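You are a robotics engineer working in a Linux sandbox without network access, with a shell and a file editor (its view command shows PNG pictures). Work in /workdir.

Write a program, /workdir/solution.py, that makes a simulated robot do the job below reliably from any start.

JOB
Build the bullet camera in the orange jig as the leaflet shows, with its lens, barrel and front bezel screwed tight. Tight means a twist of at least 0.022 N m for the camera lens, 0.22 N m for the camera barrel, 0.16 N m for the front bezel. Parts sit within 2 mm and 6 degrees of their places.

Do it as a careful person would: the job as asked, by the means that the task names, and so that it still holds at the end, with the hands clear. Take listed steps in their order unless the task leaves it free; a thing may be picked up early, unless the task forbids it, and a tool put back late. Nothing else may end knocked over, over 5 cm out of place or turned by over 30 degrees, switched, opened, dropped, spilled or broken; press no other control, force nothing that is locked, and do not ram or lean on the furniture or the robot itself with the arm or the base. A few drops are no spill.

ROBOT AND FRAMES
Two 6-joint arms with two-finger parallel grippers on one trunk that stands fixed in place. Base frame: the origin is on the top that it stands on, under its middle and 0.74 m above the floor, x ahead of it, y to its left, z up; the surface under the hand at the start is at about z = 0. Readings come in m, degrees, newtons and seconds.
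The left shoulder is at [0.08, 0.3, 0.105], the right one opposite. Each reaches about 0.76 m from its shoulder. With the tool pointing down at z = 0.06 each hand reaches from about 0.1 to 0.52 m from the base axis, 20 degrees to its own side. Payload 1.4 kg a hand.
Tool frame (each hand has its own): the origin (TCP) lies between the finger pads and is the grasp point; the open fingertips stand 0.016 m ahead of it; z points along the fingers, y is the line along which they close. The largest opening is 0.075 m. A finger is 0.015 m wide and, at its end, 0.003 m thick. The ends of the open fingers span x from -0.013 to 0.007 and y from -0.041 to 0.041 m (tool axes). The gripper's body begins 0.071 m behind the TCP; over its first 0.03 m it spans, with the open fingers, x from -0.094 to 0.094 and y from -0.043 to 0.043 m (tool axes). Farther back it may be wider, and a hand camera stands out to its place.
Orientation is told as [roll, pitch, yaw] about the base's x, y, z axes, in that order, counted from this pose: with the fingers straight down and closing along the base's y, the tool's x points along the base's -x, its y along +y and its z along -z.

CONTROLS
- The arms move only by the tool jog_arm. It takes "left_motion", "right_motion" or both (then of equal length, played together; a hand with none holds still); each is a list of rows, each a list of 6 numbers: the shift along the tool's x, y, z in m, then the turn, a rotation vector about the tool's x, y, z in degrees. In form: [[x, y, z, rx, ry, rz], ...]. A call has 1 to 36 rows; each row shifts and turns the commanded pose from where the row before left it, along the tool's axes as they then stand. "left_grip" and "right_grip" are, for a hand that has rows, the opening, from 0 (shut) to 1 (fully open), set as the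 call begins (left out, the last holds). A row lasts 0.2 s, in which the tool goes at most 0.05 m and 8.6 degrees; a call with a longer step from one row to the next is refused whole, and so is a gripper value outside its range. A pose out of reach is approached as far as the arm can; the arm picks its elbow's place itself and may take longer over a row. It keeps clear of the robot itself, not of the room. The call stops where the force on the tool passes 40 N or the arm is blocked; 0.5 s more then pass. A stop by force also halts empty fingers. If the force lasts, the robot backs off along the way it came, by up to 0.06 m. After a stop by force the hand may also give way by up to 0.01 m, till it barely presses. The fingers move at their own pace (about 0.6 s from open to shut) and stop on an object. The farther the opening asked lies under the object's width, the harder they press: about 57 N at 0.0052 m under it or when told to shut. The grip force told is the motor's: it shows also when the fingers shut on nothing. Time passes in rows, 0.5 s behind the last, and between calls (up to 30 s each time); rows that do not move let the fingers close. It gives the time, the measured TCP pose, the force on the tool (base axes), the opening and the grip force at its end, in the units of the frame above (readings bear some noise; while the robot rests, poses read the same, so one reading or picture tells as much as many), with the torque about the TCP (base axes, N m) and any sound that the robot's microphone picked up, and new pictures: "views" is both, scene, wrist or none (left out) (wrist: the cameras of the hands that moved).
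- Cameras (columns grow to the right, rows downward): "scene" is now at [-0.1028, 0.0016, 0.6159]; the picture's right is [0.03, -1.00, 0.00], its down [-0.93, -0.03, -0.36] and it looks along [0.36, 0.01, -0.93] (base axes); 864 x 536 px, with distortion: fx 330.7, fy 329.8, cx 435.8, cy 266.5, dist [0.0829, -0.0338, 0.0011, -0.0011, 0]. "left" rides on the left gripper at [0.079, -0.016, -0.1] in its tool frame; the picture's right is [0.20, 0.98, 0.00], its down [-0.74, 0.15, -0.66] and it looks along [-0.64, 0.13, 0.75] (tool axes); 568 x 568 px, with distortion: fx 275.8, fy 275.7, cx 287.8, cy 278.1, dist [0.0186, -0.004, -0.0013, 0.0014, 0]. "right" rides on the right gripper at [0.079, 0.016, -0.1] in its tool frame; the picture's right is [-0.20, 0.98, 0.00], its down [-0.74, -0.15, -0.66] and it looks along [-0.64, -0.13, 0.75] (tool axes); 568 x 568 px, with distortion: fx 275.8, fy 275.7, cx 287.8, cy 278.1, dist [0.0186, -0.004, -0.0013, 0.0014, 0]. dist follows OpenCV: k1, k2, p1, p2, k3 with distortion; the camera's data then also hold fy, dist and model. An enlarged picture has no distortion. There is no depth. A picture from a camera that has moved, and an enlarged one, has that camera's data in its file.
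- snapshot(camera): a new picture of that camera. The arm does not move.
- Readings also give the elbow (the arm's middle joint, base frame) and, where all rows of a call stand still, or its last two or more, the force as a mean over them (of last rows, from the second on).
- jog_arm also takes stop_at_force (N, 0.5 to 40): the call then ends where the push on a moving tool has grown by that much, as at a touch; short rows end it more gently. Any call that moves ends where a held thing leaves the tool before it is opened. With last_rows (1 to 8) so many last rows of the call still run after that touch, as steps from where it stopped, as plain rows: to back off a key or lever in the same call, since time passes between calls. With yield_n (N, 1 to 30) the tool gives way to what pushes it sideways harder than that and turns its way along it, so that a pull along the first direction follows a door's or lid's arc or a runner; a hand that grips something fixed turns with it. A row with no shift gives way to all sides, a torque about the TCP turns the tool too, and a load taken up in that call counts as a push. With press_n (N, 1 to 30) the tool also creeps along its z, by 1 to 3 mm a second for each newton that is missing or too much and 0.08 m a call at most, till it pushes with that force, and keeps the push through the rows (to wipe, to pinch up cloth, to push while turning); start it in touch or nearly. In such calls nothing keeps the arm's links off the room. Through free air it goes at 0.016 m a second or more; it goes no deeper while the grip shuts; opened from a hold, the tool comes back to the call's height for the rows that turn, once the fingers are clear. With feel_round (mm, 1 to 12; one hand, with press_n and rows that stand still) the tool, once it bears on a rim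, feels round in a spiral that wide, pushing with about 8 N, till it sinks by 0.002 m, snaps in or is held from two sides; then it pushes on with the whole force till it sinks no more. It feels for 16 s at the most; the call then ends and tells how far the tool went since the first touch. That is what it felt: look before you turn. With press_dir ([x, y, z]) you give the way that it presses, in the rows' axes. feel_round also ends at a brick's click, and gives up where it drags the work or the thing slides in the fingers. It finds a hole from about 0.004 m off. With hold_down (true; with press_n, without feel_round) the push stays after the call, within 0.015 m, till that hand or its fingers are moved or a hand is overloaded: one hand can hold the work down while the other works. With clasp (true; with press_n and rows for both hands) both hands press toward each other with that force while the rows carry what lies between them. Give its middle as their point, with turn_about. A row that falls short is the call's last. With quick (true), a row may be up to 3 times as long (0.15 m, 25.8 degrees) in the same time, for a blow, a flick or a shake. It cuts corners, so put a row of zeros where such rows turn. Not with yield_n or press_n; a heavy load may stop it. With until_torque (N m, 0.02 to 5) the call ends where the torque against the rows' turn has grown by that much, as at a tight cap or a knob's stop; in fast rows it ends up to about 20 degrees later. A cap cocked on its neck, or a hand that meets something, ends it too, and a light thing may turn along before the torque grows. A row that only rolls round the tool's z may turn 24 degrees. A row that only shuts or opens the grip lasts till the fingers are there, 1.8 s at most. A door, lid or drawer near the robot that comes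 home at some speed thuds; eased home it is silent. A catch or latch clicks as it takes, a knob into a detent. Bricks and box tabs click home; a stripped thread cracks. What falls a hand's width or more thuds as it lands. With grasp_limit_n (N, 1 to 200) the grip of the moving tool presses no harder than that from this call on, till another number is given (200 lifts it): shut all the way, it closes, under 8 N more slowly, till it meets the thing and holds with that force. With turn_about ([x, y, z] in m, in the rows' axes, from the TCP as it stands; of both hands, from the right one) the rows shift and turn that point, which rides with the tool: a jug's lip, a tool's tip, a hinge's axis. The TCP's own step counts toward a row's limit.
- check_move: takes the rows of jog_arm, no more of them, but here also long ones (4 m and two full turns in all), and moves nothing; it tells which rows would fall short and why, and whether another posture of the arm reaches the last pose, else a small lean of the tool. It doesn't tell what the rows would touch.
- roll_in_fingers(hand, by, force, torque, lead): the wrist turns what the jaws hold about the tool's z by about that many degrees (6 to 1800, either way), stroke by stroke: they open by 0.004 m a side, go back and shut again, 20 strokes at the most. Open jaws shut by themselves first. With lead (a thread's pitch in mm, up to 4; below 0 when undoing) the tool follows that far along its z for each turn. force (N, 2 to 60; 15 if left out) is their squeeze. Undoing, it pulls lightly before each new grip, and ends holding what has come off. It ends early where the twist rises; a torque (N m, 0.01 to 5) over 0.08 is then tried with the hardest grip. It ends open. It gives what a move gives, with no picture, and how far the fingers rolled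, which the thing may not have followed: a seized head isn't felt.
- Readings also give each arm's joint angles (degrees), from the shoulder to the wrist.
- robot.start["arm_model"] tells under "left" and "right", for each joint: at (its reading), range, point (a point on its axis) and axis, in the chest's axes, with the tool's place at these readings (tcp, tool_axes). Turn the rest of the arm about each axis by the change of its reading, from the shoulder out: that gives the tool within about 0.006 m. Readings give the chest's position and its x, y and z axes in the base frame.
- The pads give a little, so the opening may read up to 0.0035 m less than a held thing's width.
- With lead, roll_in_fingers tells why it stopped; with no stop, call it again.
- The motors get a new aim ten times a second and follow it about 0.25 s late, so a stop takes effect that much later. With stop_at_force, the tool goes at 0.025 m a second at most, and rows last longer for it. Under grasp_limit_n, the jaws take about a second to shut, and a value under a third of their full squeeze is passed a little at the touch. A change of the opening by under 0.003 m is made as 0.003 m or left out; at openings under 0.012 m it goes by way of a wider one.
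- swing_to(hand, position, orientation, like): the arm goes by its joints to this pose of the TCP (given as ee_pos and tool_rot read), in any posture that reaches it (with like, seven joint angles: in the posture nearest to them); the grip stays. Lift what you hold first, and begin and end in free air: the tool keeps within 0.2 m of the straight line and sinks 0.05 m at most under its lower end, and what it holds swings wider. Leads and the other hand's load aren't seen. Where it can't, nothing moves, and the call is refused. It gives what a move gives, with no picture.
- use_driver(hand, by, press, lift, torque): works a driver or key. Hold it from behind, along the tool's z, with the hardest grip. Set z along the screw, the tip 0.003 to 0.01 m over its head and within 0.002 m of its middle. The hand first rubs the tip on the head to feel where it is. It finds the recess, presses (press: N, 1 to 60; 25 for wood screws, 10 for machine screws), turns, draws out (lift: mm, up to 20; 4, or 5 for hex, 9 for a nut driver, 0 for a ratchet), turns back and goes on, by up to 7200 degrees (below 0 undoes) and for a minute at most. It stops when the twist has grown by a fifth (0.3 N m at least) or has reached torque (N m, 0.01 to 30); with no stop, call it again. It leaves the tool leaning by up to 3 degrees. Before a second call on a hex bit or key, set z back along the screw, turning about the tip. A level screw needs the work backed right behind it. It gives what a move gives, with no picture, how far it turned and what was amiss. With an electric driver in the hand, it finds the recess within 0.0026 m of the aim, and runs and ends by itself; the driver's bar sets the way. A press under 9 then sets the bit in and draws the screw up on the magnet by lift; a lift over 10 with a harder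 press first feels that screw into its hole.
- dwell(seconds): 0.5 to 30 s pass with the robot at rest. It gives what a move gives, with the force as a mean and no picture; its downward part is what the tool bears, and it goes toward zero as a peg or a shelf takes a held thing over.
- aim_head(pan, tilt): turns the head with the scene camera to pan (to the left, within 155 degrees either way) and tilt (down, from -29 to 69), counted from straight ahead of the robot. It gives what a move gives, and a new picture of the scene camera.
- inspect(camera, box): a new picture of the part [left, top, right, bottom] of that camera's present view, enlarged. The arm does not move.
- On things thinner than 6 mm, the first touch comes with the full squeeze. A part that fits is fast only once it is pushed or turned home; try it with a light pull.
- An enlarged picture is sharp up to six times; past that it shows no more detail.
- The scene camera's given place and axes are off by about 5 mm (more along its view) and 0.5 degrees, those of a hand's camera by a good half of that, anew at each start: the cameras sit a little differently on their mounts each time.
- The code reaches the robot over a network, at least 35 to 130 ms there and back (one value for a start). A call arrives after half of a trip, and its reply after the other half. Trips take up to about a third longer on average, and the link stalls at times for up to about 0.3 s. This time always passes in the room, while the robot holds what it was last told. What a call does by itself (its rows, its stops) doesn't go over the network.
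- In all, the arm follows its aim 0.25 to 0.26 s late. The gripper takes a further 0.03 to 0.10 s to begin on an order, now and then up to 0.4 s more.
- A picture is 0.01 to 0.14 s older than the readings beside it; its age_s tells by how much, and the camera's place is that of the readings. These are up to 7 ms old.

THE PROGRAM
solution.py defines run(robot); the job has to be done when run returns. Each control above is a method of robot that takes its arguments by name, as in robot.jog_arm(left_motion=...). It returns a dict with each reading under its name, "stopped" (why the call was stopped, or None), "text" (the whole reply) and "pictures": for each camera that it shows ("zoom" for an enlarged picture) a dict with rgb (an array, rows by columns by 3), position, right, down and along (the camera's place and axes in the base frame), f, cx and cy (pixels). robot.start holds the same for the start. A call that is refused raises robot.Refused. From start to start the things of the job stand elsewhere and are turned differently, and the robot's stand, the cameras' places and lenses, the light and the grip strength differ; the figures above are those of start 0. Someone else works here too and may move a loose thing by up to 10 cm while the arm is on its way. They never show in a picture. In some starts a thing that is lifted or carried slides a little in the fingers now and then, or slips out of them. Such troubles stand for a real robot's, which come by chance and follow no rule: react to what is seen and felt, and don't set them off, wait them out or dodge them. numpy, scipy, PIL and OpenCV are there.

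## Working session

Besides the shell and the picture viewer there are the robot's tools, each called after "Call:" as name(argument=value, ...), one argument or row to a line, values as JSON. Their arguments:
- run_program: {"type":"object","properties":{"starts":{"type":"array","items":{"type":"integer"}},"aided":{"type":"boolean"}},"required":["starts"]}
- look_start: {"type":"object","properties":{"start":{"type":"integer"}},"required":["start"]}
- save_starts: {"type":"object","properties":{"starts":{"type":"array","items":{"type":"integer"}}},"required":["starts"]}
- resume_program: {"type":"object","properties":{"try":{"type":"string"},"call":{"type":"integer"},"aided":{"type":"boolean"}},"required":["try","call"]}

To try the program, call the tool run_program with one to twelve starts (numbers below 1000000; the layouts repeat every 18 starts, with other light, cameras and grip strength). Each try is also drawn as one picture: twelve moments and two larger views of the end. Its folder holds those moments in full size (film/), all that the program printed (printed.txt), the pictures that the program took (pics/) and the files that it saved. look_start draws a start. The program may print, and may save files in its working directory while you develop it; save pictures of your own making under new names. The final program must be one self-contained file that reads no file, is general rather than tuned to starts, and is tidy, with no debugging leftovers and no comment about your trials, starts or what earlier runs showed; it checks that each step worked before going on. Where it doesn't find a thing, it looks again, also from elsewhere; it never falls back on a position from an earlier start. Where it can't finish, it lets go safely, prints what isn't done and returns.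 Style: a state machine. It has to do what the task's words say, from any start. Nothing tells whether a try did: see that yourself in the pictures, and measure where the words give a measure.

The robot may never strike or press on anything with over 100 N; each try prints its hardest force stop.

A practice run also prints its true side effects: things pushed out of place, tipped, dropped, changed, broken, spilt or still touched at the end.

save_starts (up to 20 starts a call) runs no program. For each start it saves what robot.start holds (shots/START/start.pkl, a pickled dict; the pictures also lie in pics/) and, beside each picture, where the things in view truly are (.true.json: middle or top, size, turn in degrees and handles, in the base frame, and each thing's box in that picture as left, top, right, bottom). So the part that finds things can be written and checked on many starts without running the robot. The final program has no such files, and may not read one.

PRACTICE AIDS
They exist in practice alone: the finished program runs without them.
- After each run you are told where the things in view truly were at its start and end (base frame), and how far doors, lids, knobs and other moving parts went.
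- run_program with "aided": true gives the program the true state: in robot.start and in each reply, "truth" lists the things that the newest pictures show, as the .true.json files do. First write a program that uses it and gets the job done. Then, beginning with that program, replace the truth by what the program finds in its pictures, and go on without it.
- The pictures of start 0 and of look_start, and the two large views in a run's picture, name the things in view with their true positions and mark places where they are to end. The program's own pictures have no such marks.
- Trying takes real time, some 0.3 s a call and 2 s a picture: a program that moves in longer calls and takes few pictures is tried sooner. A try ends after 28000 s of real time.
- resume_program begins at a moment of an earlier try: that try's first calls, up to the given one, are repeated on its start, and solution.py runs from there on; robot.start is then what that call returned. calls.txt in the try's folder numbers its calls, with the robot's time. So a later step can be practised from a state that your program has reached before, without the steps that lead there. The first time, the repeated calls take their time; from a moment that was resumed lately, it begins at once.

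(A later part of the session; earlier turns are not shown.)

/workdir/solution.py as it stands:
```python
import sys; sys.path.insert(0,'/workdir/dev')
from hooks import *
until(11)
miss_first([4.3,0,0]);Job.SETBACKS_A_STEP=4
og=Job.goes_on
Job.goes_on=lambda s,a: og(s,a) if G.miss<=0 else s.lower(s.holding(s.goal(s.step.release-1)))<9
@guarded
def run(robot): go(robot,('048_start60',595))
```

```bash
cd /workdir; ls; wc -l src/*.py; cat build.sh; cat full.sh; cat t.sh
```

```text
build.sh
dev
full.sh
lg.sh
mont.py
pic.py
pics
rep.py
runs
shots
sm.sh
solution.py
src
start0
t.py
t.sh
v.sh
   119 src/a_geom.py
   160 src/b1_shape.py
   164 src/b2_kinds.py
   111 src/c_arm.py
   171 src/d_vision.py
   107 src/e_search.py
   117 src/f_belief.py
   225 src/g_hand.py
   204 src/h_scene.py
   230 src/i_plan.py
   577 src/j_job.py
  2185 total
#!/bin/bash
cd /workdir; cat src/*.py > dev/main.py; python3 -c "import sys; sys.path.insert(0,'dev'); import main"
#!/bin/bash
# full.sh [run call [until]]: dev solution that runs the whole job, or from a checkpoint
cd /workdir; ./build.sh; a=""; [ -n "$1" ] && a=",('$1',$2)"
cat > solution.py <<EOT
import sys; sys.path.insert(0,'/workdir/dev')
from hooks import *
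${3:+until($3)}
@guarded
def run(robot): go(robot$a)
EOT
#!/bin/bash
# t.sh run call until 'python setup'
cd /workdir; ./build.sh
cat > solution.py <<EOT
import sys; sys.path.insert(0,'/workdir/dev')
from hooks import *
until($3)
$4
@guarded
def run(robot): go(robot,('$1',$2))
EOT
```

```bash
cd /workdir; cat src/j_job.py
```

```text
class Pilot(Planner):
    """Takes the hands through the air."""

    def park(self, hand):
        goal = hand.arm.true_pose(self.parked(hand))
        if norm(hand.error(goal)) > 10:
            self.travel(hand, goal, has_way=False)

    def travel(self, hand, goal, has_way=True):
        """Takes a hand to a pose. If it has the right of way, the other hand, when empty, makes room."""
        other = self.other(hand)
        yielding = [other] if has_way and not other.load else []
        for path in islice(self.routes(hand, goal, self.obstacles(hand, *yielding)), 3):
            room = self.clearance(hand, path, other.solids(self.ARM_MARGIN))
            if yielding and (room.min() < min(25, room[0] - 1) or room[-1] < 25):
                self.park(other)
            if hand.can_follow(path):
                hand.expect_no(hand.follow(path, rest=2))
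                hand.trim(0.35)
                return
            if yielding:
                self.park(other)
        hand.troubles.append(goal)
        raise NoWay(f"no free way was found for the {hand.side} hand")

    def go_and_see(self, hand, things, distance, **wishes):
        """Takes a hand to where its camera sees the things; tells whether there was a way."""
        for pose in self.viewpoints(hand, things, distance, **wishes)[:5]:
            with suppress(NoWay):
                if norm(hand.error(pose)) > 1:
                    self.travel(hand, pose)
                return True
        return False

    def withdraw(self, hand, height):
        """Takes a hand straight up, till it is clear of this height."""
        tool = hand.pose
        rise = self.raised(hand, tool, height)[2, 3] - tool[2, 3]
        steps = lift(np.linspace(0, rise, 2 + int(rise / 10))[1:])
        return hand.glide(*(self.raised(hand, step @ tool, -np.inf) for step in steps), pace=7, rest=2)

    def scout(self, thing):
        """Seeks a thing with the hands' cameras, mostly where the head can't see; tells whether it was found."""
        scene, last_seen = self.scene, thing.pose
        solids = scene.solids(thing)
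        spots = table_grid(15) + 8 * Z
        spots = spots[np.min([shape.distance(apply(inv(pose), spots)) for shape, pose in solids], axis=0) > -1]
        plain = in_sight(spots + 2 * Z, scene.head.pose[:3, 3], solids)
        chances = np.where(plain, 0.15, 1) / (1 + (norm(spots - thing.middle) / 200) ** 4)
        for _ in range(8):
            spot = self.random.choice(spots, p=chances / chances.sum())
            hand = min(scene.hands, key=lambda hand: norm(spot - hand.arm.foot) + self.random.uniform(0, 400))
            thing.unknown.value[:] = shift(spot)
            if self.go_and_see(hand, [thing], 260):
                view = hand.camera.look(spot + 130 * np.array([X, -X, Y, -Y]))
                if scene.find(thing, hand.camera, [view], thorough=True, rival=0.5):
                    return True
                chances[view.clear(apply(inv(view.pose), spots + 2 * Z), scene.solids(thing))] *= 0.05
        thing.unknown.value[:] = last_seen
        return False


# ---------------------------------------------------------------- the job

@dataclass
class Thread:
    pitch: float
    squeeze: float  # newtons with which it is run down, so that the fingers slip when it is home
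    torque: float   # N m to which it is tightened: what is asked, and a margin for the wrist's friction
    TURNS = 3


@dataclass
class Step:
    """One part's place in the camera, with the heights of its foot in the tail cap's axes."""
    kind: Kind
    guides: tuple           # what is looked at to put it there; it is centred on the first
    entry: float            # where it first meets what is there
    release: float          # where the fingers let go
    seat: float             # where it is home
    x: float = 0
    thread: Thread = None


STEPS = (Step(CAP, (JIG,), 8, 0, 0),
         Step(RING, (CAP,), 39, 36.2, 23.2),
         Step(POWER, (CAP,), 77, 40, 39),
         Step(BRASS, (CAP, POWER), 77, 47, 40.6, x=-17),
         Step(BRASS, (CAP, POWER), 77, 47, 40.6, x=17),
         Step(SENSOR, (CAP, POWER), 77, 53, 53),
         Step(LENS, (SENSOR,), 66.6, 63.2, 60.2, thread=Thread(1, 12, 0.08)),
         Step(NYLON, (SENSOR,), 77, 63.5, 54.5, x=-17),
         Step(NYLON, (SENSOR,), 77, 63.5, 54.5, x=17),
         Step(DIODES, (SENSOR, LENS), 91, 68.3, 68.3),
         Step(HOOD, (LENS, DIODES), 91, 74, 74),
         Step(BARREL, (DIODES, CAP), 92, 31.2, 26.7, thread=Thread(1.5, 5, 0.45)),
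         Step(BEZEL, (BARREL,), 92, 89.4, 84.9, thread=Thread(1.5, 5, 0.33)))
POCKET_FLOOR = 10
BUILDING_SPACE = Shape().box((18, 13), 10, 22).tube(31, 21.5, 110)


class Job:
    """The state machine. Each state is a method that gives the next state, or None at the end."""
    SETBACKS_A_STEP = 12

    def __init__(self, robot):
        self.scene = Scene(robot)
        self.pilot = Pilot(self.scene)
        self.fitted = []
        self.setbacks = 0
        self.part = self.move = None
        self.hand = self.scene.hands[0]
        self.making_room = False
        self.turned = 0

    def run(self):
        state = self.begin
        while state:
            try:
                state = state()
            except (Setback, ValueError, cv2.error) as setback:
                print(f"Setback: {setback}.")
                self.hand.troubles.append(self.hand.pose)
                state = self.recover
            if state in (self.recover, self.set_aside):
                self.setbacks += 1
                if self.setbacks > self.SETBACKS_A_STEP:
                    state = self.finish

    # ------------------------------------------------------------ what the states share

    @property
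    def step(self):
        return STEPS[len(self.fitted)]

    @property
    def guides(self):
        return [self.scene.the(kind) for kind in self.step.guides]

    @property
    def loose(self):
        return [thing for thing in self.scene.things if thing.kind.grip and not thing.fitted]

    def goal(self, height):
        """The pose of the step's part with its foot at this height of the camera."""
        if self.step.kind is CAP:
            return self.scene.the(JIG).pose @ lift(POCKET_FLOOR + height)
        base = self.scene.the(CAP).pose
        base = base @ turn(Z, 0 if base[0, 1] > 0 else np.pi)
        centre = apply(inv(base), self.guides[0].middle)[0]
        return base @ shift([centre[0] + self.step.x, centre[1], height])

    def nearest_turn(self, goal):
        """Of the turns of the goal that are alike for the part, the one nearest to its present one."""
        twist, symmetry = yaw_of(inv(goal) @ self.part.pose), self.part.kind.symmetry
        if symmetry:
            twist = np.round(twist * symmetry / (2 * np.pi)) * 2 * np.pi / symmetry
        return goal @ turn(Z, twist)

    def holding(self, goal):
        """The tool pose that puts the held part at the goal."""
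        return self.nearest_turn(goal) @ inv(self.part.unknown.value)

    def sits_at(self, lowest, highest):
        """Whether the part sits straight in its place, with its foot between these heights."""
        miss = inv(self.nearest_turn(self.goal(0))) @ self.part.pose
        return (lowest - 3 < miss[2, 3] < highest + 1.6 and norm(miss[:2, 3]) < 3
                and tilt_of(miss) < 5 * DEG and abs(yaw_of(miss)) < 6 * DEG)

    def sits(self):
        return self.sits_at(self.step.seat, self.step.release if self.step.thread else self.step.seat)

    def is_over_its_place(self):
        return self.part.kind is self.step.kind and norm((self.part.middle - self.goal(0)[:3, 3])[:2]) < 8

    def allow_for_play(self):
        """Allows for the tail cap having shifted in its pocket, and the other fitted parts on it."""
        for part in self.fitted:
            part.unknown.loosen(spread(0.7, 0.05, 0.1, 1) if part.kind is CAP else spread(0.1, 0.05, 0.1, 0.5))

    def look_at_work(self, least=0.35):
        """Measures the part and its guides with both hands' cameras; tells whether the part was seen."""
        scene, things = self.scene, [*self.guides, self.part]
        seen = scene.look(self.hand.camera, *things, least=least)[-1]
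        watcher = self.pilot.other(self.hand).camera
        if watcher.faces(self.part.middle):
            return scene.look(watcher, *things, least=least)[-1] or seen
        return scene.look(scene.head.camera, *things, wary=True)[-1] or seen

    def open_fingers(self):
        self.hand.grip(2 * (self.part.kind.grip[0] + PLAY))

    def above(self, tool, height):
        """The tool pose so much higher; for an empty hand in the plane of its pads, so that they pass the part."""
        up = Z if self.hand.load else Z - tool[2, 1] * tool[:3, 1]
        return shift(up * height / up[2]) @ tool

    def lower(self, tool):
        """Lowers the hand in short steps to the tool pose; gives how far above it the hand was held up."""
        hand = self.hand
        heights = np.linspace(hand.error(tool)[2], 0, 2 + int(abs(hand.error(tool)[2]) / 3.5))
        for height in heights[1:]:
            before = hand.error(tool)[2]
            stopped = hand.glide(self.above(tool, height), pace=1.8, rest=1)
            above = hand.error(tool)[2]
            if stopped or above > max(height + 3, before - 1.5):
                break
        return hand.error(tool)[2]

    def goes_on(self, aside):
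        """Lowers the held part, shifted aside by a pose; tells whether it got to where it is let go."""
        part, step = self.part, self.step
        if part.kind.squeeze < 10:
            # So light a grip slips before the hand is held up, so only a look tells.
            self.lower(aside @ self.holding(self.goal(step.entry - 8)))
            part.loosen(spread(0.3, 2, 4, 0))
            if self.look_at_work() and not self.sits_at(step.seat, step.entry - 6):
                return False
        press = 1 if step.thread or step.release == step.seat else 0
        return self.lower(aside @ self.holding(self.goal(step.release - press))) < (3 if step.thread else 3.7 + press)

    def plan(self):
        """The move that takes the part to its place, or else to where it is out of the way and handier."""
        part, step, pilot = self.part, self.step, self.pilot

        def to_its_place(start):
            return pilot.move(part, start, self.goal(step.release), step.entry + 5 - step.release)

        def aside_to(spot):
            return pilot.move(part, part.pose, spot, 10, aside=True)

        direct = None if self.making_room else to_its_place(part.pose)
        if direct or not aside_to(part.pose):
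            return direct
        spots = (spot for spot in pilot.resting_places(part)
                 if tilt_of(spot) < DEG or part.kind is not step.kind or to_its_place(spot))
        return next(filter(None, map(aside_to, spots)), None)

    # ------------------------------------------------------------ getting ready

    def begin(self):
        for hand in self.scene.hands:
            hand.follow(np.array([hand.joints, self.pilot.parked(hand)]))
        self.scene.head.aim(0, 58)
        self.scene.survey()
        return self.choose

    def calibrate(self):
        """Shows a hand's camera the fixtures from several sides, which reveals the arm's errors."""
        scene, hand = self.scene, self.hand
        jig = scene.the(JIG)
        boards = [scene.the(kind) for kind in (RIBBED_BOARD, PEG_BOARD) if scene.the(kind).found]
        board = min(boards or [jig], key=lambda thing: norm(thing.middle - hand.arm.foot))
        fingers = sightings = 0
        hand.grip(50)
        for thing, distance, swing in (jig, 270, 0), (board, 250, -50), (board, 230, 50), (jig, 210, 70), (jig, 210, -70):
            direction = apply(turn(Z, swing * DEG), unit(hand.arm.foot - thing.middle))[0] + 2 * Z
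            if self.pilot.go_and_see(hand, [thing], distance, direction=direction):
                fingers += fingers < 2 and scene.look_at_fingers(hand)
                doubt = scene.belief.doubt(hand.camera.guess().inverse() @ thing.guess())
                sightings += bool(scene.look(hand.camera, thing, margin=8 + 2 * np.sqrt(np.trace(doubt[:3, :3])))[0])
        self.pilot.park(hand)
        if sightings < 3 or not fingers:
            raise Setback(f"the {hand.side} arm could not be calibrated")
        hand.calibrated = True
        return self.choose

    def choose(self):
        """Decides what is to be done next."""
        scene = self.scene
        if len(self.fitted) == len(STEPS):
            return self.finish
        self.part = scene.the(JIG)
        if not self.part.found:
            return self.search
        for self.hand in scene.hands:
            if not self.hand.calibrated:
                return self.calibrate
        site = [(BUILDING_SPACE, self.part.pose)]
        self.part = min((part for part in self.loose if part.kind is self.step.kind),
                        key=lambda part: (not part.found, norm(part.middle - self.goal(0)[:3, 3])))
        if not self.part.found:
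            return self.search
        if self.part.kind is RING and self.is_over_its_place() and not self.sits():
            return self.centre_ring
        obstacles = [part for part in self.loose
                     if part.found and part is not self.part and gap(part.shape, part.pose, site) < 1]
        self.making_room = bool(obstacles)
        self.part = max(obstacles, key=lambda part: part.top, default=self.part)
        return self.approach

    def search(self):
        for hand in self.scene.hands:
            self.pilot.park(hand)
        self.scene.survey()
        if not self.part.found and not self.pilot.scout(self.part):
            self.part.mistaken_at.clear()
            raise Setback(f"the {self.part.kind.name} was not found")
        return self.choose

    # ------------------------------------------------------------ fetching a part

    def approach(self):
        """Brings a hand over the part and looks at it closely."""
        part, before = self.part, self.part.pose
        self.move = self.plan()
        if self.move:
            self.hand, self.making_room = self.move.hand, self.move.aside
            self.pilot.travel(self.hand, self.pilot.raised(self.hand, part.pose @ self.move.grasp, part.top + 15))
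            self.open_fingers()
        else:
            self.hand = min(self.scene.hands, key=lambda hand: norm(part.middle - hand.arm.foot))
            self.pilot.go_and_see(self.hand, [part], 180)
            for other in self.loose:
                if other.found and 0 < norm(other.middle - part.middle) < 80 and self.hand.camera.faces(other.middle):
                    self.scene.examine(self.hand.camera, other)
        if not self.scene.examine(self.hand.camera, part):
            raise Setback(f"the {part.kind.name} is not where it was")
        if part.kind is self.step.kind and self.sits():
            return self.seated
        if norm(np.diff(apply(np.array([before, part.pose]), part.shape.skin), axis=0)).max() > 6:
            raise Setback(f"the {part.kind.name} lies otherwise than it seemed to")
        if not self.move:
            raise Setback(f"there is no way to take the {part.kind.name}")
        descent = np.linspace(self.hand.aimed_joints, self.hand.joints_for(part.pose @ self.move.grasp), 5)
        if not self.hand.can_follow(descent):
            raise Setback(f"the {self.hand.side} arm does not get down to the {part.kind.name}")
        return self.grasp

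    def grasp(self):
        scene, hand, part = self.scene, self.hand, self.part
        tool = part.pose @ self.move.grasp
        rise = self.pilot.raised(hand, tool, part.top + 5)[2, 3] - tool[2, 3]
        hand.settle(self.pilot.raised(hand, self.above(tool, rise), 0), 1)
        if not scene.look(hand.camera, part)[0]:
            raise Setback(f"the {part.kind.name} has moved")
        tool = part.pose @ self.move.grasp
        hand.glide(self.above(tool, min(15, hand.error(tool)[2])), pace=5)
        if self.lower(tool) > 3:
            raise Setback(f"the fingers did not get round the {part.kind.name}")
        hand.settle(tool, 0.7, 2)
        hand.grip(0, part.kind.squeeze)
        if not hand.grips(part):
            raise Setback(f"the fingers missed the {part.kind.name}")
        scene.take_in_hand(hand, part)
        return self.lift

    def lift(self):
        hand, part = self.hand, self.part
        rises = np.arange(22, 80, 5)
        free = gap(part.shape, lift(rises) @ part.pose, self.scene.solids(part, *self.scene.hands)) > 6
        hand.expect_no(self.pilot.withdraw(hand, part.pose[2, 3] + rises[free.argmax()]))
        if not self.scene.look(hand.camera, part, least=0.35, any_turn=True)[0] or not hand.grips(part):
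            raise Setback(f"the {part.kind.name} is not in the fingers as it should be")
        return self.set_aside if self.making_room else self.carry

    def set_aside(self):
        """Puts the held part on the table."""
        hand, part, pilot = self.hand, self.part, self.pilot
        tool = pilot.putting_down(hand, [self.move.goal] if self.move.aside else [])
        pilot.travel(hand, pilot.raised(hand, tool, 12))
        self.lower(tool)
        self.open_fingers()
        hand.load = None
        part.pass_to(None, spread(1, 2, 2, 2))
        pilot.withdraw(hand, part.top + 15)
        self.scene.examine(hand.camera, part)
        print(f"The {part.kind.name} was set aside.")
        return self.choose

    # ------------------------------------------------------------ fitting a part

    def carry(self):
        """Brings the part over its place, and the other hand's camera beside it."""
        hand, part, step, pilot = self.hand, self.part, self.step, self.pilot
        tool = self.move.goal @ inv(part.unknown.value)
        if not pilot.can_place(hand, tool, step.entry + 3 - step.release):
            return self.set_aside
        pilot.travel(hand, pilot.raised(hand, tool, max(thing.top for thing in self.fitted + self.guides) + 15))
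        self.scene.look(hand.camera, *self.guides, part, least=0.35)
        hand.expect_no(hand.glide(self.holding(self.goal(step.entry + 4)), pace=5))
        pilot.go_and_see(pilot.other(hand), [self.guides[0], part], 250,
                         avoid=hand.camera.guess().pose[:3, 3] - part.middle)
        return self.insert

    def insert(self):
        """Lowers the part to its place; where it is held up, it is lifted, measured and tried again."""
        hand, part, step = self.hand, self.part, self.step
        for attempt in range(5):
            aside = shift(apply(turn(Z, 2.4 * attempt), 0.7 * max(0, attempt - 1) * X)[0])
            if not self.look_at_work():
                raise Setback(f"the {part.kind.name} is not seen in the fingers")
            hand.settle(aside @ self.holding(self.goal(step.entry + 1.5)), 0.8)
            self.scene.look(hand.camera, *self.guides, part, least=0.35)
            hand.settle(aside @ self.holding(self.goal(step.entry + 1.5)))
            if self.goes_on(aside) or not hand.grips(part):
                return self.let_go
            hand.glide(self.holding(self.goal(step.entry + 3)), pace=3, rest=1)
            self.allow_for_play()
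            part.loosen(spread(0.3, 1, 2, 0.5))
        raise Setback(f"the {part.kind.name} does not go on")

    def let_go(self):
        hand, part, step = self.hand, self.part, self.step
        self.open_fingers()
        hand.load = None
        fall = 0 if step.thread else (inv(self.goal(step.seat)) @ part.pose)[2, 3]
        part.pass_to(self.fitted[0] if self.fitted else self.guides[0], spread(0.7, 2 + abs(fall) / 3, 1.5, 1.5))
        part.unknown.value[:] = lift(-fall) @ part.unknown.value
        return self.check

    def centre_ring(self):
        """Frees a ring that hangs on the tail cap's neck, by a light pinch of the shoulder under it."""
        ring, cap, pilot = self.part, self.fitted[0], self.pilot

        def merit(choice):
            tools = lift([0, 15]) @ cap.pose @ choice[1]
            return min(*choice[0].arm.slack(tools), 2 * DEG) + abs(tools[0, :3, 1] @ ring.pose[:3, 2]) / 10

        hand, hold = max(product(self.scene.hands, lift(4) @ grasps(CAP)[:, :3, 0].reshape(-1, 4, 4)), key=merit)
        self.hand = hand
        pilot.travel(hand, pilot.raised(hand, cap.pose @ hold, cap.top + 8))
        hand.grip(hand.WIDEST)
        self.scene.look(hand.camera, cap, ring)
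        hand.expect_no(hand.glide(lift(15) @ cap.pose @ hold, pace=5))
        if self.lower(cap.pose @ hold) < 3:
            hand.grip(0, 6)
            hand.grip(hand.WIDEST)
            ring.put(lift(self.step.seat), spread(1, 3, 6, 1), cap)
        return self.check

    def check(self):
        """Lifts the hand off, and makes sure that the part sits; if it is not seen, also from elsewhere."""
        hand, part, pilot = self.hand, self.part, self.pilot
        self.allow_for_play()
        pilot.withdraw(hand, max(thing.top for thing in self.fitted + [part]) + 20)
        seen = self.look_at_work(least=0.5)
        if not seen and pilot.go_and_see(pilot.other(hand), [part], 220):
            seen = self.look_at_work(least=0.45)
        if not seen or not self.sits():
            part.loosen(spread(2, 5, 10, 2))
            raise Setback(f"the {part.kind.name} does not sit in its place")
        return self.seated

    def seated(self):
        if self.step.thread and not (self.part.tight and self.sits_at(self.step.seat, self.step.seat)):
            return self.reach_for_thread
        print(f"The {self.part.kind.name} is {'tight' if self.step.thread else 'in place'}.")
        self.part.fitted = True
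        self.fitted.append(self.part)
        self.setbacks = 0
        for hand in self.scene.hands:
            hand.troubles.clear()
        return self.choose

    # ------------------------------------------------------------ screwing

    def arc(self, hand):
        """The longest row of upright tool poses, clockwise round the part, that a hand can pass through."""
        part = self.part
        axis = shift(part.middle) @ shift(-self.goal(0)[:3, 3]) @ self.goal(-part.shape.middle[2])
        tools = axis @ grasps(part.kind)[0, 0, 0] @ turn(Z, np.arange(0, 360, 5) * DEG)
        free = hand.arm.slack(lift([[0], [4]]) @ tools).min(0) > DEG
        order = np.roll(np.arange(len(tools)), -free.argmin())
        row = max(np.split(order, np.flatnonzero(~free[order])), key=len)[1:]
        return tools[row[max(0, len(row) - 41) // 2:][:41]]

    def reach_for_thread(self):
        """Puts the open fingers of the better placed hand round the part."""
        part, pilot = self.part, self.pilot
        self.hand = hand = max(self.scene.hands, key=lambda hand: len(self.arc(hand)) + 3 * (hand is self.hand))
        if len(self.arc(hand)) < 6:
            raise Setback(f"no hand can turn the {part.kind.name}")
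        pilot.park(pilot.other(hand))
        pilot.travel(hand, pilot.raised(hand, max(self.arc(hand), key=hand.arm.slack), part.top + 12))
        self.open_fingers()
        if not self.scene.look(hand.camera, *self.guides, part)[-1] or not self.sits():
            raise Setback(f"the {part.kind.name} has left its place")
        tool = min(self.arc(hand), key=lambda tool: abs(yaw_of(inv(hand.pose) @ tool)))
        hand.settle(pilot.raised(hand, tool, part.top + 4), 1)
        hand.expect_no(hand.glide(pilot.raised(hand, lift(8) @ tool, 0), tool, pace=4, rest=1))
        part.tight, self.turned = False, 0
        return self.run_down

    def swing_back(self):
        """Turns the open hand back to the start of its arc, and gives the arc."""
        hand, arc = self.hand, self.arc(self.hand)
        way = hand.joints_for(arc[::-1])
        way = way[way[:, 5] <= max(hand.joints[5], way[-1, 5])]
        hand.expect_no(hand.follow(np.vstack([hand.aimed_joints, way]), pace=8, rest=1))
        hand.settle(arc[0], 0.7, 2)
        return arc

    def grip_to_turn(self, force):
        self.hand.grip(0, force)
        if not self.hand.grips(self.part):
            raise Setback(f"the fingers missed the {self.part.kind.name}")

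    def run_down(self):
        """One stroke with a light grip, which ends early if the thread gets stiff."""
        hand, part, thread = self.hand, self.part, self.step.thread
        arc = self.swing_back()
        self.grip_to_turn(thread.squeeze)
        way = hand.joints_for(lift(-np.linspace(0, 1.2, len(arc))) @ arc)
        stiff = hand.follow(np.vstack([hand.aimed_joints, way]), pace=8, rest=1, until_torque=min(0.08, thread.torque * 0.6))
        if not hand.grips(part):
            raise Setback(f"the {part.kind.name} has left the fingers")
        turns = (yaw_of(inv(arc[0]) @ hand.pose) + 0.1) % (2 * np.pi) / (2 * np.pi)
        self.turned += turns
        part.unknown.value[2, 3] = max(self.step.seat, part.unknown.value[2, 3] - thread.pitch * turns)
        self.open_fingers()
        return self.tighten if stiff or self.turned > thread.TURNS + 0.2 else self.run_down

    def tighten(self):
        """Turns on in small steps with a firm grip, bearing down, till the wrist feels the torque twice."""
        hand, part, thread = self.hand, self.part, self.step.thread
        start = self.swing_back()[0]
        twists = []
        for angle in np.arange(1, 21) * 2 * DEG:
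            if len(twists) == 3:
                self.grip_to_turn(30 if thread.torque > 0.2 else 20)
            hand.expect_no(hand.glide(lift(-1.5 * (len(twists) >= 3)) @ start @ turn(Z, angle), rest=2))
            twists.append(hand.reading("wrist_torque")[2])
            felt = np.array(twists[3:]) - np.mean(twists[:3])
            part.tight = len(felt) > 1 and felt[-2:].min() > thread.torque
            if part.tight or len(felt) > 6 and felt[-3:].mean() < 0.4 * thread.torque:
                break
        self.open_fingers()
        self.turned += 0.25
        if part.tight:
            part.loosen(spread(0.3, 1.5, 0.5, 0))
            return self.check
        if self.turned > 3 * thread.TURNS:
            raise Setback(f"the {part.kind.name} does not get tight")
        return self.run_down

    # ------------------------------------------------------------ trouble, and the end

    def recover(self):
        """Sorts out what the hand holds, and takes up the work again."""
        hand, part = self.hand, self.part
        self.allow_for_play()
        with suppress(Setback):
            self.pilot.park(self.pilot.other(hand))
        if hand.load:
            hand.grip(0, part.kind.squeeze)
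            if hand.grips(part):
                part.loosen(spread(1, 2, 4, 1))
                self.making_room |= self.setbacks % 3 == 0
                return self.lift
            if self.fitted and self.is_over_its_place() and not self.making_room:
                return self.let_go
            hand.load = None
            part.lose()
        hand.grip(hand.opening + 2 * PLAY * (hand.reading("grip_force") > 1))
        self.pilot.withdraw(hand, 125)
        hand.trim(0.8)
        return self.choose

    def finish(self):
        """Puts down what is held, takes the hands clear and reports."""
        if self.hand.load:
            with suppress(Setback):
                self.pilot.withdraw(self.hand, 125)
                self.set_aside()
        for hand in self.hand, self.pilot.other(self.hand):
            with suppress(Setback):
                hand.grip(hand.opening + 2 * PLAY)
                self.pilot.park(hand)
        undone = [step.kind.name for step in STEPS[len(self.fitted):]]
        print(f"Not done: {', '.join(undone)}." if undone else "The camera is built.")


def run(robot):
    Job(robot).run()
```

```bash
cd /workdir; cat src/i_plan.py src/h_scene.py
```

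```text
# ---------------------------------------------------------------- planning

AZIMUTHS = np.arange(0, 360, 15) * DEG
PITCHES = np.r_[0, np.outer([7, 14, 22, 28, 34, 41, 48, 56, 61, 75, 90, 105, 130], [1, -1]).ravel()] * DEG
OFFSETS = np.array([[x, 0, z] for x, depths in ((0, (0, -1.5, -3, -4.5)), (-3, (0, -1.5)), (3.5, (0, -1.5)))
                    for z in depths])
PLAY = 4  # between a part and each open finger


@cache
def grasps(kind):
    """The tool poses, in a part's axes, that hold it: by azimuth, pitch and offset."""
    _, height, past = kind.grip
    return (turn(Z, AZIMUTHS)[:, None, None] @ shift([0, kind.wall, height]) @ turn(Y, np.pi + PITCHES)[:, None]
            @ shift(OFFSETS + (past - FINGERTIP) * Z))


@cache
def weakness(kind):
    """What speaks against each pitch and offset because little of the pads bears on the part."""
    x, z = (axis.ravel() for axis in np.meshgrid(np.arange(-17, 7, 0.5), np.arange(0, FINGERTIP, 0.25)))
    inside = np.clip(np.min([FINGERTIP - z, 7 - x, 0.75 * (x + 17.6) - 0.66 * z], axis=0) / 3, 0, 1)
    pad = np.c_[x, np.full(x.size, kind.grip[0] - 0.7), z]
    contact = (kind.shape.distance(apply(grasps(kind)[0], pad)) < 0) @ inside
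    share = np.minimum(contact / contact[0, 0], 1)
    return np.where(share > 0.3, 3 * (1 - share) + norm(OFFSETS) / 3, np.inf)


@dataclass
class Move:
    """How a part gets from where it is to a goal."""
    cost: float
    hand: Hand
    grasp: np.ndarray
    goal: np.ndarray
    aside: bool = False  # whether the goal is a resting place


class Planner:
    """Chooses grasps, viewpoints and ways that keep the arms clear of everything known."""
    PARKED = np.array([80, 18, 72, 78, 0, 0]) * DEG
    ARM_MARGIN = 10  # The robot keeps its arms apart by their readings, which are off by about this much.

    def __init__(self, scene):
        self.scene = scene
        self.random = np.random.default_rng(0)

    def other(self, hand):
        return next(other for other in self.scene.hands if other is not hand)

    def parked(self, hand):
        return self.PARKED * [hand.outward, 1, 1, 1, 1, 1]

    def obstacles(self, hand, *without):
        return self.scene.solids(hand, hand.load, *without, margin=self.ARM_MARGIN) + [TABLE]

    def clearance(self, hand, joints, solids=None):
        """The room around a hand, its load and its forearm at each set of joint angles."""
        solids = solids or self.obstacles(hand)
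        poses = hand.arm.true_pose(joints)
        bodies = [(hand.shape, poses)] + hand.arm.links(joints)[1:]
        if hand.load:
            bodies.append((hand.load.shape, poses @ hand.load.unknown.value))
        return np.min([gap(hand.shape, hand.arm.read_pose(joints), FOOT_BOXES),
                       *(gap(shape, where, solids) for shape, where in bodies)], axis=0)

    @staticmethod
    def raised(hand, pose, height):
        """The pose, with the fingertips and their load at least that high, leaning as far as the arm needs."""
        lowest = apply(pose, hand.shape.skin)[:, 2].min()
        if hand.load:
            lowest = min(lowest, apply(pose @ hand.load.unknown.value, hand.load.shape.skin)[:, 2].min())
        pose = lift(max(0.0, height - lowest)) @ pose
        angles = np.array(sorted(range(69, -30, -3), key=abs)) * DEG
        leans = turned(pose, unit(np.cross(pose[:3, 3] - hand.arm.foot, Z)), angles)
        return leans[np.minimum(hand.arm.slack(leans), DEG).argmax()]

    def lack(self, hand, path, solids):
        """How much room is lacking at each point of a path; near its ends it needs no more than they have."""
        room = self.clearance(hand, path, solids)
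        places = hand.arm.true_pose(path)[:, :3, 3]
        needed = [room[at] - 1 + 0.15 * np.maximum(norm(places - places[at]) - 30, 0) for at in (0, -1)]
        return np.maximum(0, np.minimum(18, np.minimum(*needed)) - room)

    def bend(self, hand, path, lack, solids):
        """Bends a path away from the solids where it lacks most room; gives the new path and its lack."""
        for _ in range(16):
            at, last = lack.argmax(), len(path) - 1
            if not lack[at]:
                break
            along = unit(path[at + 1] - path[at - 1])
            swerves = self.random.normal(0, 6 * DEG, (50, 6)) @ (np.eye(6) - np.outer(along, along))
            swerves = swerves[hand.arm.joint_slack(path[at] + swerves) > 0]
            if len(swerves):
                room = np.minimum(self.clearance(hand, path[at] + swerves, solids), 24)
                bulge = np.interp(range(last + 1), np.clip([at - 15, at, at + 15], 0, last), [0, 1, 0])
                bent = hand.arm.path_through(path + np.outer(bulge, swerves[(room - 10 * norm(swerves)).argmax()]))
                path, lack = min((path, lack), (bent, self.lack(hand, bent, solids)), key=lambda way: norm(way[1]))
        return path, lack

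    def routes(self, hand, goal, solids):
        """Yields paths of joint angles that lead a hand to the goal pose, over and round the solids."""
        low = [0] if norm(hand.error(goal)[:2]) < 50 else [40] if hand.load else []
        drafts, narrow = [], []
        for height in low + [85, 120, 160]:
            vias = [hand.joints_for(self.raised(hand, pose, height)) for pose in (hand.pose, goal)]
            corners = np.array([hand.aimed_joints, *vias, hand.joints_for(goal)])
            if np.isfinite(corners).all():
                path = hand.arm.path_through(corners)
                lack = self.lack(hand, path, solids)
                if lack.any():
                    drafts.append((path, lack))
                else:
                    yield path
        for draft in sorted(drafts, key=lambda way: norm(way[1])):
            path, lack = self.bend(hand, *draft, solids)
            if lack.max() < 3:
                yield path
            elif lack.max() < 8:
                narrow.append(path)
        yield from narrow

    def viewpoints(self, hand, things, distance, direction=None, avoid=None):
        """Tool poses from which the hand's camera sees the things well, the best first.

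        It looks from about that distance, from the given direction, or across the direction to avoid.
        """
        count = 6000
        middle = np.mean([thing.middle for thing in things], 0)
        yaw, pitch, roll = (self.random.uniform(-1, 1, (count, 3)) * [180, 45, 20] * DEG).T
        poses = turn(Z, yaw) @ turn(Y, np.pi + pitch) @ turn(X, roll)
        sight = unit(np.c_[self.random.uniform([-0.5, -0.7], [0.5, 0.1], (count, 2)), np.ones(count)])
        sight = sight * distance * self.random.uniform(0.9, 1.7, (count, 1))
        poses[:, :3, 3] = middle - apply(poses @ hand.camera.mount.value, sight[:, None])[:, 0]
        poses = poses[(hand.arm.slack(poses) > 5 * DEG) & (poses[:, 2, 3] > 75)]
        poses = np.concatenate([[hand.pose], poses])
        eyes = (poses @ hand.camera.mount.value)[:, :3, 3]
        cost = norm(eyes - middle) / distance + 0.1 * norm(hand.joints_for(poses) - hand.joints)
        if direction is not None:
            cost += 2 * norm(unit(eyes - middle) - unit(direction))
        if avoid is not None:
            cost += 1.5 * (unit(eyes - middle) @ unit(avoid)) ** 2
            cost[0] -= 0.3
        order = np.argsort(cost)[:1200]
        order = order[self.clearance(hand, hand.joints_for(poses[order])) > 28][:40]
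        for thing in things:
            solids, pose = self.scene.solids(hand, thing), thing.pose
            for index in order:
                points = apply(pose, thing.shape.outline(apply(inv(pose), eyes[index])[0])[0])
                seen = in_sight(points, eyes[index], solids + [(hand.shape, poses[index])])
                cost[index] += 3 * (1 - seen.mean()) / len(things)
        return poses[order[cost[order].argsort()]]

    @staticmethod
    def _strain(hand, tools, rise):
        """What speaks against each tool pose, from which the hand has to rise so far, for the arm."""
        slack = np.minimum(hand.arm.slack(tools), hand.arm.slack(lift(rise) @ tools)) / DEG
        lean = (np.pi - tilt_of(tools)) / DEG
        cost = lean / 15 + 3 / np.clip(slack, 2, 12) + 0.3 * hand.arm.joints_for(tools)[..., 5] ** 2
        for trouble in hand.troubles:
            cost += 5 * np.exp(-(((tools - trouble) / [1, 1, 1, 100]) ** 2).sum((-2, -1)))
        return np.where((slack > 1) & (lean < 62), cost, np.inf)

    def _crowding(self, hand, kind, tools, solids):
        """What speaks against each tool pose for lack of room, with the fingers open and shut."""
        joints, other = hand.arm.joints_for(tools), self.other(hand)
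        opened, shut = (hand_shape(round(2 * (kind.grip[0] + play))) for play in (PLAY, 0))
        robot = FOOT_BOXES + other.arm.links(self.parked(other))
        room = np.min([gap(opened, tools, solids), gap(shut, tools, solids),
                       gap(opened, hand.arm.read_pose(joints), robot) - 6,
                       *(gap(shape, frames, solids) - 5 for shape, frames in hand.arm.links(joints)[1:])], axis=0)
        return np.where(room > 0.7, 6 / np.clip(room, 0.7, 8) - 0.75, np.inf)

    def can_place(self, hand, tool, rise):
        """Whether a hand has the reach and the room to bring its load down to this tool pose."""
        solids = self.scene.solids(hand.load, *self.scene.hands) + [TABLE]
        return hand.arm.slack(lift([0, rise]) @ tool).min() > -0.5 * DEG and gap(hand.shape, tool, solids) > -1

    def move(self, part, start, goal, rise, aside=False):
        """The best Move of a part from start to the goal, which it has to come down to by rise; None if there is none."""
        solids = self.scene.solids(part, *self.scene.hands) + [TABLE]
        holds, count = grasps(part.kind), len(AZIMUTHS)
        twists = np.arange(0, count, 1 if aside else count // (part.kind.symmetry or count))
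        ends = (np.arange(count) + twists[:, None]) % count
        uphill = turn(Z, 0 if part.kind.symmetry else np.arctan2(start[2, 1], start[2, 0]))
        best = Move(np.inf, None, None, None)
        for hand in self.scene.hands:
            tools = np.array([start @ uphill @ holds, goal @ holds])
            costs = np.array([self._strain(hand, *end) for end in zip(tools, (25, rise))]) + weakness(part.kind) / 2
            unchecked = np.isfinite(costs)
            while True:
                totals = costs[0] + costs[1][ends]
                twist, *hold = np.unravel_index(np.argsort(totals, None)[:40], totals.shape)
                chosen = np.zeros_like(unchecked)
                chosen[0][tuple(hold)] = chosen[1][ends[twist, hold[0]], hold[1], hold[2]] = True
                chosen &= unchecked
                if totals.min() >= best.cost or not chosen.any():
                    break
                costs[chosen] += self._crowding(hand, part.kind, tools[chosen], solids)
                unchecked &= ~chosen
            if totals.min() < best.cost:
                best = Move(totals.min(), hand, uphill @ holds[tuple(hold)][0],
                            goal @ turn(Z, AZIMUTHS[twists[twist[0]]]) @ inv(uphill), aside)
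        return best if best.hand else None

    def resting_places(self, part):
        """Yields poses on the bare table with room for a part and a hand: standing, or else lying."""
        spots = table_grid(15)
        feet = np.where(spots[:, 1:2] > 0, ARM_FEET["left"], ARM_FEET["right"])
        space = Shape().tube(part.shape.radius + 25, 0, 120, rims=(0, 0))
        room = gap(space, shift(spots), self.scene.solids(part, *self.scene.hands))
        cost = np.where(room > 0, norm(spots - part.middle) + abs(spots[:, 1]) - 8 * room, np.inf)
        handiest = [np.argsort(cost + 3 * abs(norm(spots - feet) - reach))[rank]
                    for reach, rank in ((280, 0), (200, 0), (360, 0), (280, 20), (170, 10))]
        yield from shift(spots[handiest])
        for swing, spot in product((60, -60, 0, 100, -100, 150, -150) if part.kind.may_lie else (), handiest):
            topple = turn(np.cross(Z, unit(feet[spot] - spots[spot])), np.pi / 2) @ shift(-part.shape.middle)
            yield shift(spots[spot] + part.kind.grip[0] * Z) @ turn(Z, swing * DEG) @ topple

    def putting_down(self, hand, planned):
        """The tool pose that puts a hand's load on the table, in one of the planned poses if it can."""
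        for place in chain(planned, self.resting_places(hand.load)):
            tools = place @ turn(Z, AZIMUTHS) @ inv(hand.load.unknown.value)
            cost = self._strain(hand, tools, 10)
            for tool in tools[cost.argsort()[:np.isfinite(cost).sum()]]:
                clear = self.raised(hand, tool, 0)
                if clear[2, 3] < tool[2, 3] + 8 and self.can_place(hand, clear, 10):
                    return clear
        raise NoWay(f"there is no place to put the {hand.load.kind.name} down")

# ---------------------------------------------------------------- what is where

class Scene:
    """The things on the table and the robot among them, kept up to date by looking."""
    # Large and distinct things are sought first, so that they can't be taken for the small ones.
    KINDS = (LEAFLET, JIG, RIBBED_BOARD, PEG_BOARD, BARREL, CAP, RING, DIODES, BEZEL, POWER, SENSOR,
             HOOD, LENS, BRASS, BRASS, NYLON, NYLON)
    GOOD_FIT = 0.62
    SLIDING = spread(3, 3, 4, 2)  # how far a part may slide in the fingers

    def __init__(self, robot):
        self.link, self.belief = Link(robot), Belief()
        self.head = Head(self.link, self.belief)
        self.hands = [Hand(self.link, self.belief, side) for side in ARM_FEET]
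        self.things = [Thing(self.belief, kind) for kind in self.KINDS]

    def the(self, kind):
        return next(thing for thing in self.things if thing.kind is kind)

    def solids(self, *without, margin=0):
        """The (shape, pose) of everything known but these things and hands, with a margin round the arms."""
        return ([TRUNK] + [solid for hand in self.hands if hand not in without for solid in hand.solids(margin)]
                + [(thing.shape, thing.pose) for thing in self.things if thing.found and thing not in without])

    def _measure(self, view, shape, predict, others, turns=(), play=0):
        """Fits a shape near its predicted pose in the camera's axes; gives the fit and its noise.

        It is also tried turned by so many degrees, and play is a covariance that widens the search.
        """
        guess = predict()
        doubt = self.belief.doubt(guess) + play
        reach = min(60, 3 * np.sqrt(np.trace(doubt[:3, :3])))
        loose = 9 * doubt + spread(1, 1, 1, 1)

        def better(fit, starts):
            fits = [fit] + [view.match(shape, start, loose, others) for start in starts]
            return max(fits, key=lambda rival: rival.score * min(1, 4 * rival.share_seen) + 0.02 * (rival is fit))

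        fit = better(view.match(shape, guess.pose, loose, others),
                     [pose for _, pose in view.slide(shape, guess.pose, reach, count=2)])
        if fit.score < self.GOOD_FIT and doubt[3, 3] > (3 * DEG) ** 2:
            leans = turn(np.vstack([Shape.ring(lean * DEG, 0, count=8) for lean in (12, 24, 36)]))
            starts = [view.slide(shape, pose, reach)[0]
                      for pose in guess.pose @ shift(shape.middle) @ leans @ shift(-shape.middle)]
            fit = better(fit, [pose for _, pose in sorted(starts, key=lambda start: -start[0])[:3]])
        if turns and doubt[5, 5] > (0.8 * DEG) ** 2:
            fit = better(fit, fit.pose @ turn(Z, np.array(turns) * DEG))
        eye = inv(fit.pose)[:3, 3]
        noise = 4 * inv(fit.information + inv(spread(100, 100, 300, 300)))
        noise[:3, :3] += (np.outer(eye, eye) * (0.002 + 0.25 / shape.radius) ** 2
                          + np.eye(3) * (0.1 ** 2 + eye @ eye * 3e-4 ** 2))
        about_middle = adjoint(shift(shape.middle))
        return fit, noise + about_middle @ spread(0, 0, 0.2 + 8 / shape.radius, 0.2) @ about_middle.T

    def sight(self, camera, view, thing, least=0.45, wary=False, any_turn=False):
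        """Measures a thing in a view. Gives its score: 0 if it is not there, None if it is out of sight.

        Unless wary, a good fit far from the expected pose is taken for a loose thing having moved.
        """
        def predict():
            return camera.guess().inverse() @ thing.guess()

        view.pose = camera.guess().pose
        others = self.solids(thing)
        points, _, _, lengths = view.outline(thing.shape, predict().pose)
        if lengths[view.clear(apply(predict().pose, points), others)].sum() < 0.2:
            return None
        turns = []
        if thing.kind.grip and thing.kind.symmetry and not thing.fitted:
            turns = [-9, -6, -3, 3, 6, 9, *range(12, any_turn * 360 // thing.kind.symmetry - 6, 6)]
        fit, noise = self._measure(view, thing.shape, predict, others, turns)
        if fit.score < self.GOOD_FIT and thing.carrier is camera.carrier:
            slid = self._measure(view, thing.shape, predict, others, turns, self.SLIDING)
            fit, noise = slid if slid[0].score > max(0.55, fit.score + 0.1) else (fit, noise)
        if fit.score < least or fit.share_seen < 0.15:
            return 0
        surprise = self.belief.surprise(predict(), fit.pose, noise)
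        if surprise < (8 if thing.fitted and not wary else 5.5):
            noise *= max(1, surprise / 2.5) ** 2
        elif wary or thing.fitted or thing.kind is JIG or fit.score < least + 0.1:
            return 0
        else:
            thing.unknown.value[:] = thing.unknown.value @ turn(Z, yaw_of(inv(predict().pose) @ fit.pose))
            thing.loosen(spread(5, 5, 6, 10) if thing.kind.grip else spread(5, 0, 0, 3))
        self.belief.observe(predict, fit.pose, noise)
        return fit.score

    def look(self, camera, *things, margin=8, **options):
        """Takes one picture of the things and measures them; gives their scores."""
        points = np.vstack([apply(thing.pose, thing.shape.skin) for thing in things])
        view = camera.look(np.vstack([points + margin * way for way in (X, -X, Y, -Y)]))
        return [self.sight(camera, view, thing, **options) for thing in things]

    def look_at_fingers(self, hand):
        """Measures where a hand's camera sits, by the outlines of its own fingers."""
        shape = finger_shape(hand.opening)

        def predict():
            return hand.camera.mount.guess().inverse()

        view = hand.camera.look(apply(hand.pose, 1.2 * shape.skin))
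        fit, noise = self._measure(view, shape, predict, ())
        if fit.score > 0.8 and self.belief.surprise(predict(), fit.pose, noise) < 5:
            self.belief.observe(predict, fit.pose, noise)
            return True
        return False

    def examine(self, camera, part):
        """Looks closely at a loose part, and round it if it is not as expected; tells whether it was seen."""
        part.loosen(spread(2, 2, 1, 2))
        score = self.look(camera, part, margin=12, any_turn=True)[0] or 0
        if score < 0.65:
            around = camera.look(part.middle + (part.shape.radius + 90) * np.array([X, -X, Y, -Y]))
            if not self.find(part, camera, [around], rival=score) and not score:
                part.lose()
                part.mistaken_at.append(part.middle)
                return False
        self.rest(part)
        return True

    def rest(self, part):
        """Takes a part to rest on what is just under it, and to stand upright if it nearly does."""
        pose, sure = part.pose, inv(spread(1000, 1000, 1000, 1000))
        upright = shift(part.middle) @ turn(Z, yaw_of(pose)) @ shift(-part.shape.middle)
        level = spread(1000, 1000, 0.15, 1000)
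        if tilt_of(pose) < 5 * DEG and self.belief.surprise(part.guess(), upright, level) < 4:
            pose, sure = upright, inv(level)
        poses = lift(np.arange(3, -4, -0.1)) @ pose
        contact = (gap(part.shape, poses, self.solids(part, *self.hands) + [TABLE]) < 0.05).argmax()
        if contact:
            pose = poses[contact]
            sure[:3, :3] += np.outer(pose[2, :3], pose[2, :3]) / 0.4 ** 2
        self.belief.observe(part.guess, pose, inv(sure))

    def take_in_hand(self, hand, part):
        """Takes in that the pads hold a part by its middle, with its axis in their plane."""
        part.pass_to(hand, spread(0.7, 0.4, 1, 1))
        hand.load = part
        if not part.kind.wall:
            held = part.unknown.value @ lift(part.kind.grip[1])
            point = self.belief.certain(inv(part.unknown.value) @ shift(held[:3, 3]))
            centred = shift(held[:3, 3] * [1, 0, 1]) @ turn(np.cross(held[:3, 2], -held[1, 2] * Y))
            across = np.r_[0, 0, 0, np.cross(held[:3, 2], Y)]
            sure = np.diag([1e-4, 1 / 0.2 ** 2, 1e-4, 1, 1, 1]) + np.outer(across, across) / (0.7 * DEG) ** 2
            self.belief.observe(lambda: part.unknown.guess() @ point, centred, inv(sure))

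    def tiles(self):
        """Pictures from the head that cover the work area."""
        return [self.head.camera.look(np.array([[x, y - 250, 0], [x, y + 250, 0]]))
                for x in (130, 400) for y in (-340, 0, 310)]

    def find(self, thing, camera, views, thorough=False, rival=0):
        """Seeks a thing in the views and looks closely at the likeliest spots; tells whether it was found."""
        kind, solids = thing.kind, self.solids(thing, margin=-15)
        best = 0, None, None
        parts = [(Shape().hull(other.shape.skin), other.pose) for other in self.things
                 if other.found and other.kind.grip and other is not thing and other.shape.radius > 0.9 * kind.shape.radius]

        def on_a_part(view, place):
            eye = view.pose[:3, 3]
            return not in_sight(np.array([2 * place - eye]), eye, parts)[0]

        def is_new(view, place):
            twins = [other.middle for other in self.things if other.found and other.kind is kind and other is not thing]
            sight = unit(place - view.pose[:3, 3])
            return all(norm(np.cross(sight, place - known)) > 7 for known in twins + thing.mistaken_at)

        spots = (spot for spot in propose(views, kind, solids, thorough)
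                 if is_new(*spot) and (thorough or not on_a_part(*spot)))
        for view, place in islice(spots, 8 if thorough else 3):
            if kind is not LEAFLET:
                view = camera.look(place + (thing.shape.radius + 12) * np.array([X, -X, Y, -Y]))
            score, pose = identify(view, kind, place, solids)
            if not score or not is_new(view, apply(pose, thing.shape.middle)[0]):
                continue
            score *= 0.65 if on_a_part(view, place) else 1
            best = max(best, (score, pose, view), key=lambda hit: hit[0])
            if score > 0.6:
                break
        score, pose, view = best
        if score < max(0.45 if thorough else 0.55, rival + 0.03):
            return False
        if not kind.grip or tilt_of(pose) < 4 * DEG:
            pose = shift(pose[:3, 3]) @ turn(Z, yaw_of(pose))
        rested = rest_along_sight(view, thing.shape, pose, solids if kind.grip else ())
        thing.put(pose if rested is None else rested, spread(8, 2.5, 4, 5) if kind.grip else spread(10, 0.1, 0.05, 3))
        self.sight(camera, view, thing, least=0.35)
        return True

    def survey(self):
        """Checks from the head that the loose things are where they were, and seeks those that aren't."""
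        camera, tiles = self.head.camera, self.tiles()
        for thing in self.things:
            if thing.found and not thing.carrier and thing.kind not in (JIG, LEAFLET):
                thing.found = self.look(camera, thing)[0] != 0
        overview = None
        for thing in self.things:
            if not thing.found:
                if not thing.kind.grip:
                    overview = overview or [camera.look(np.array([[100, -450, 0], [100, 450, 0], [700, 0, 260]]))]
                views = tiles if thing.kind.grip else overview
                self.find(thing, camera, views) or self.find(thing, camera, views, thorough=True)
```

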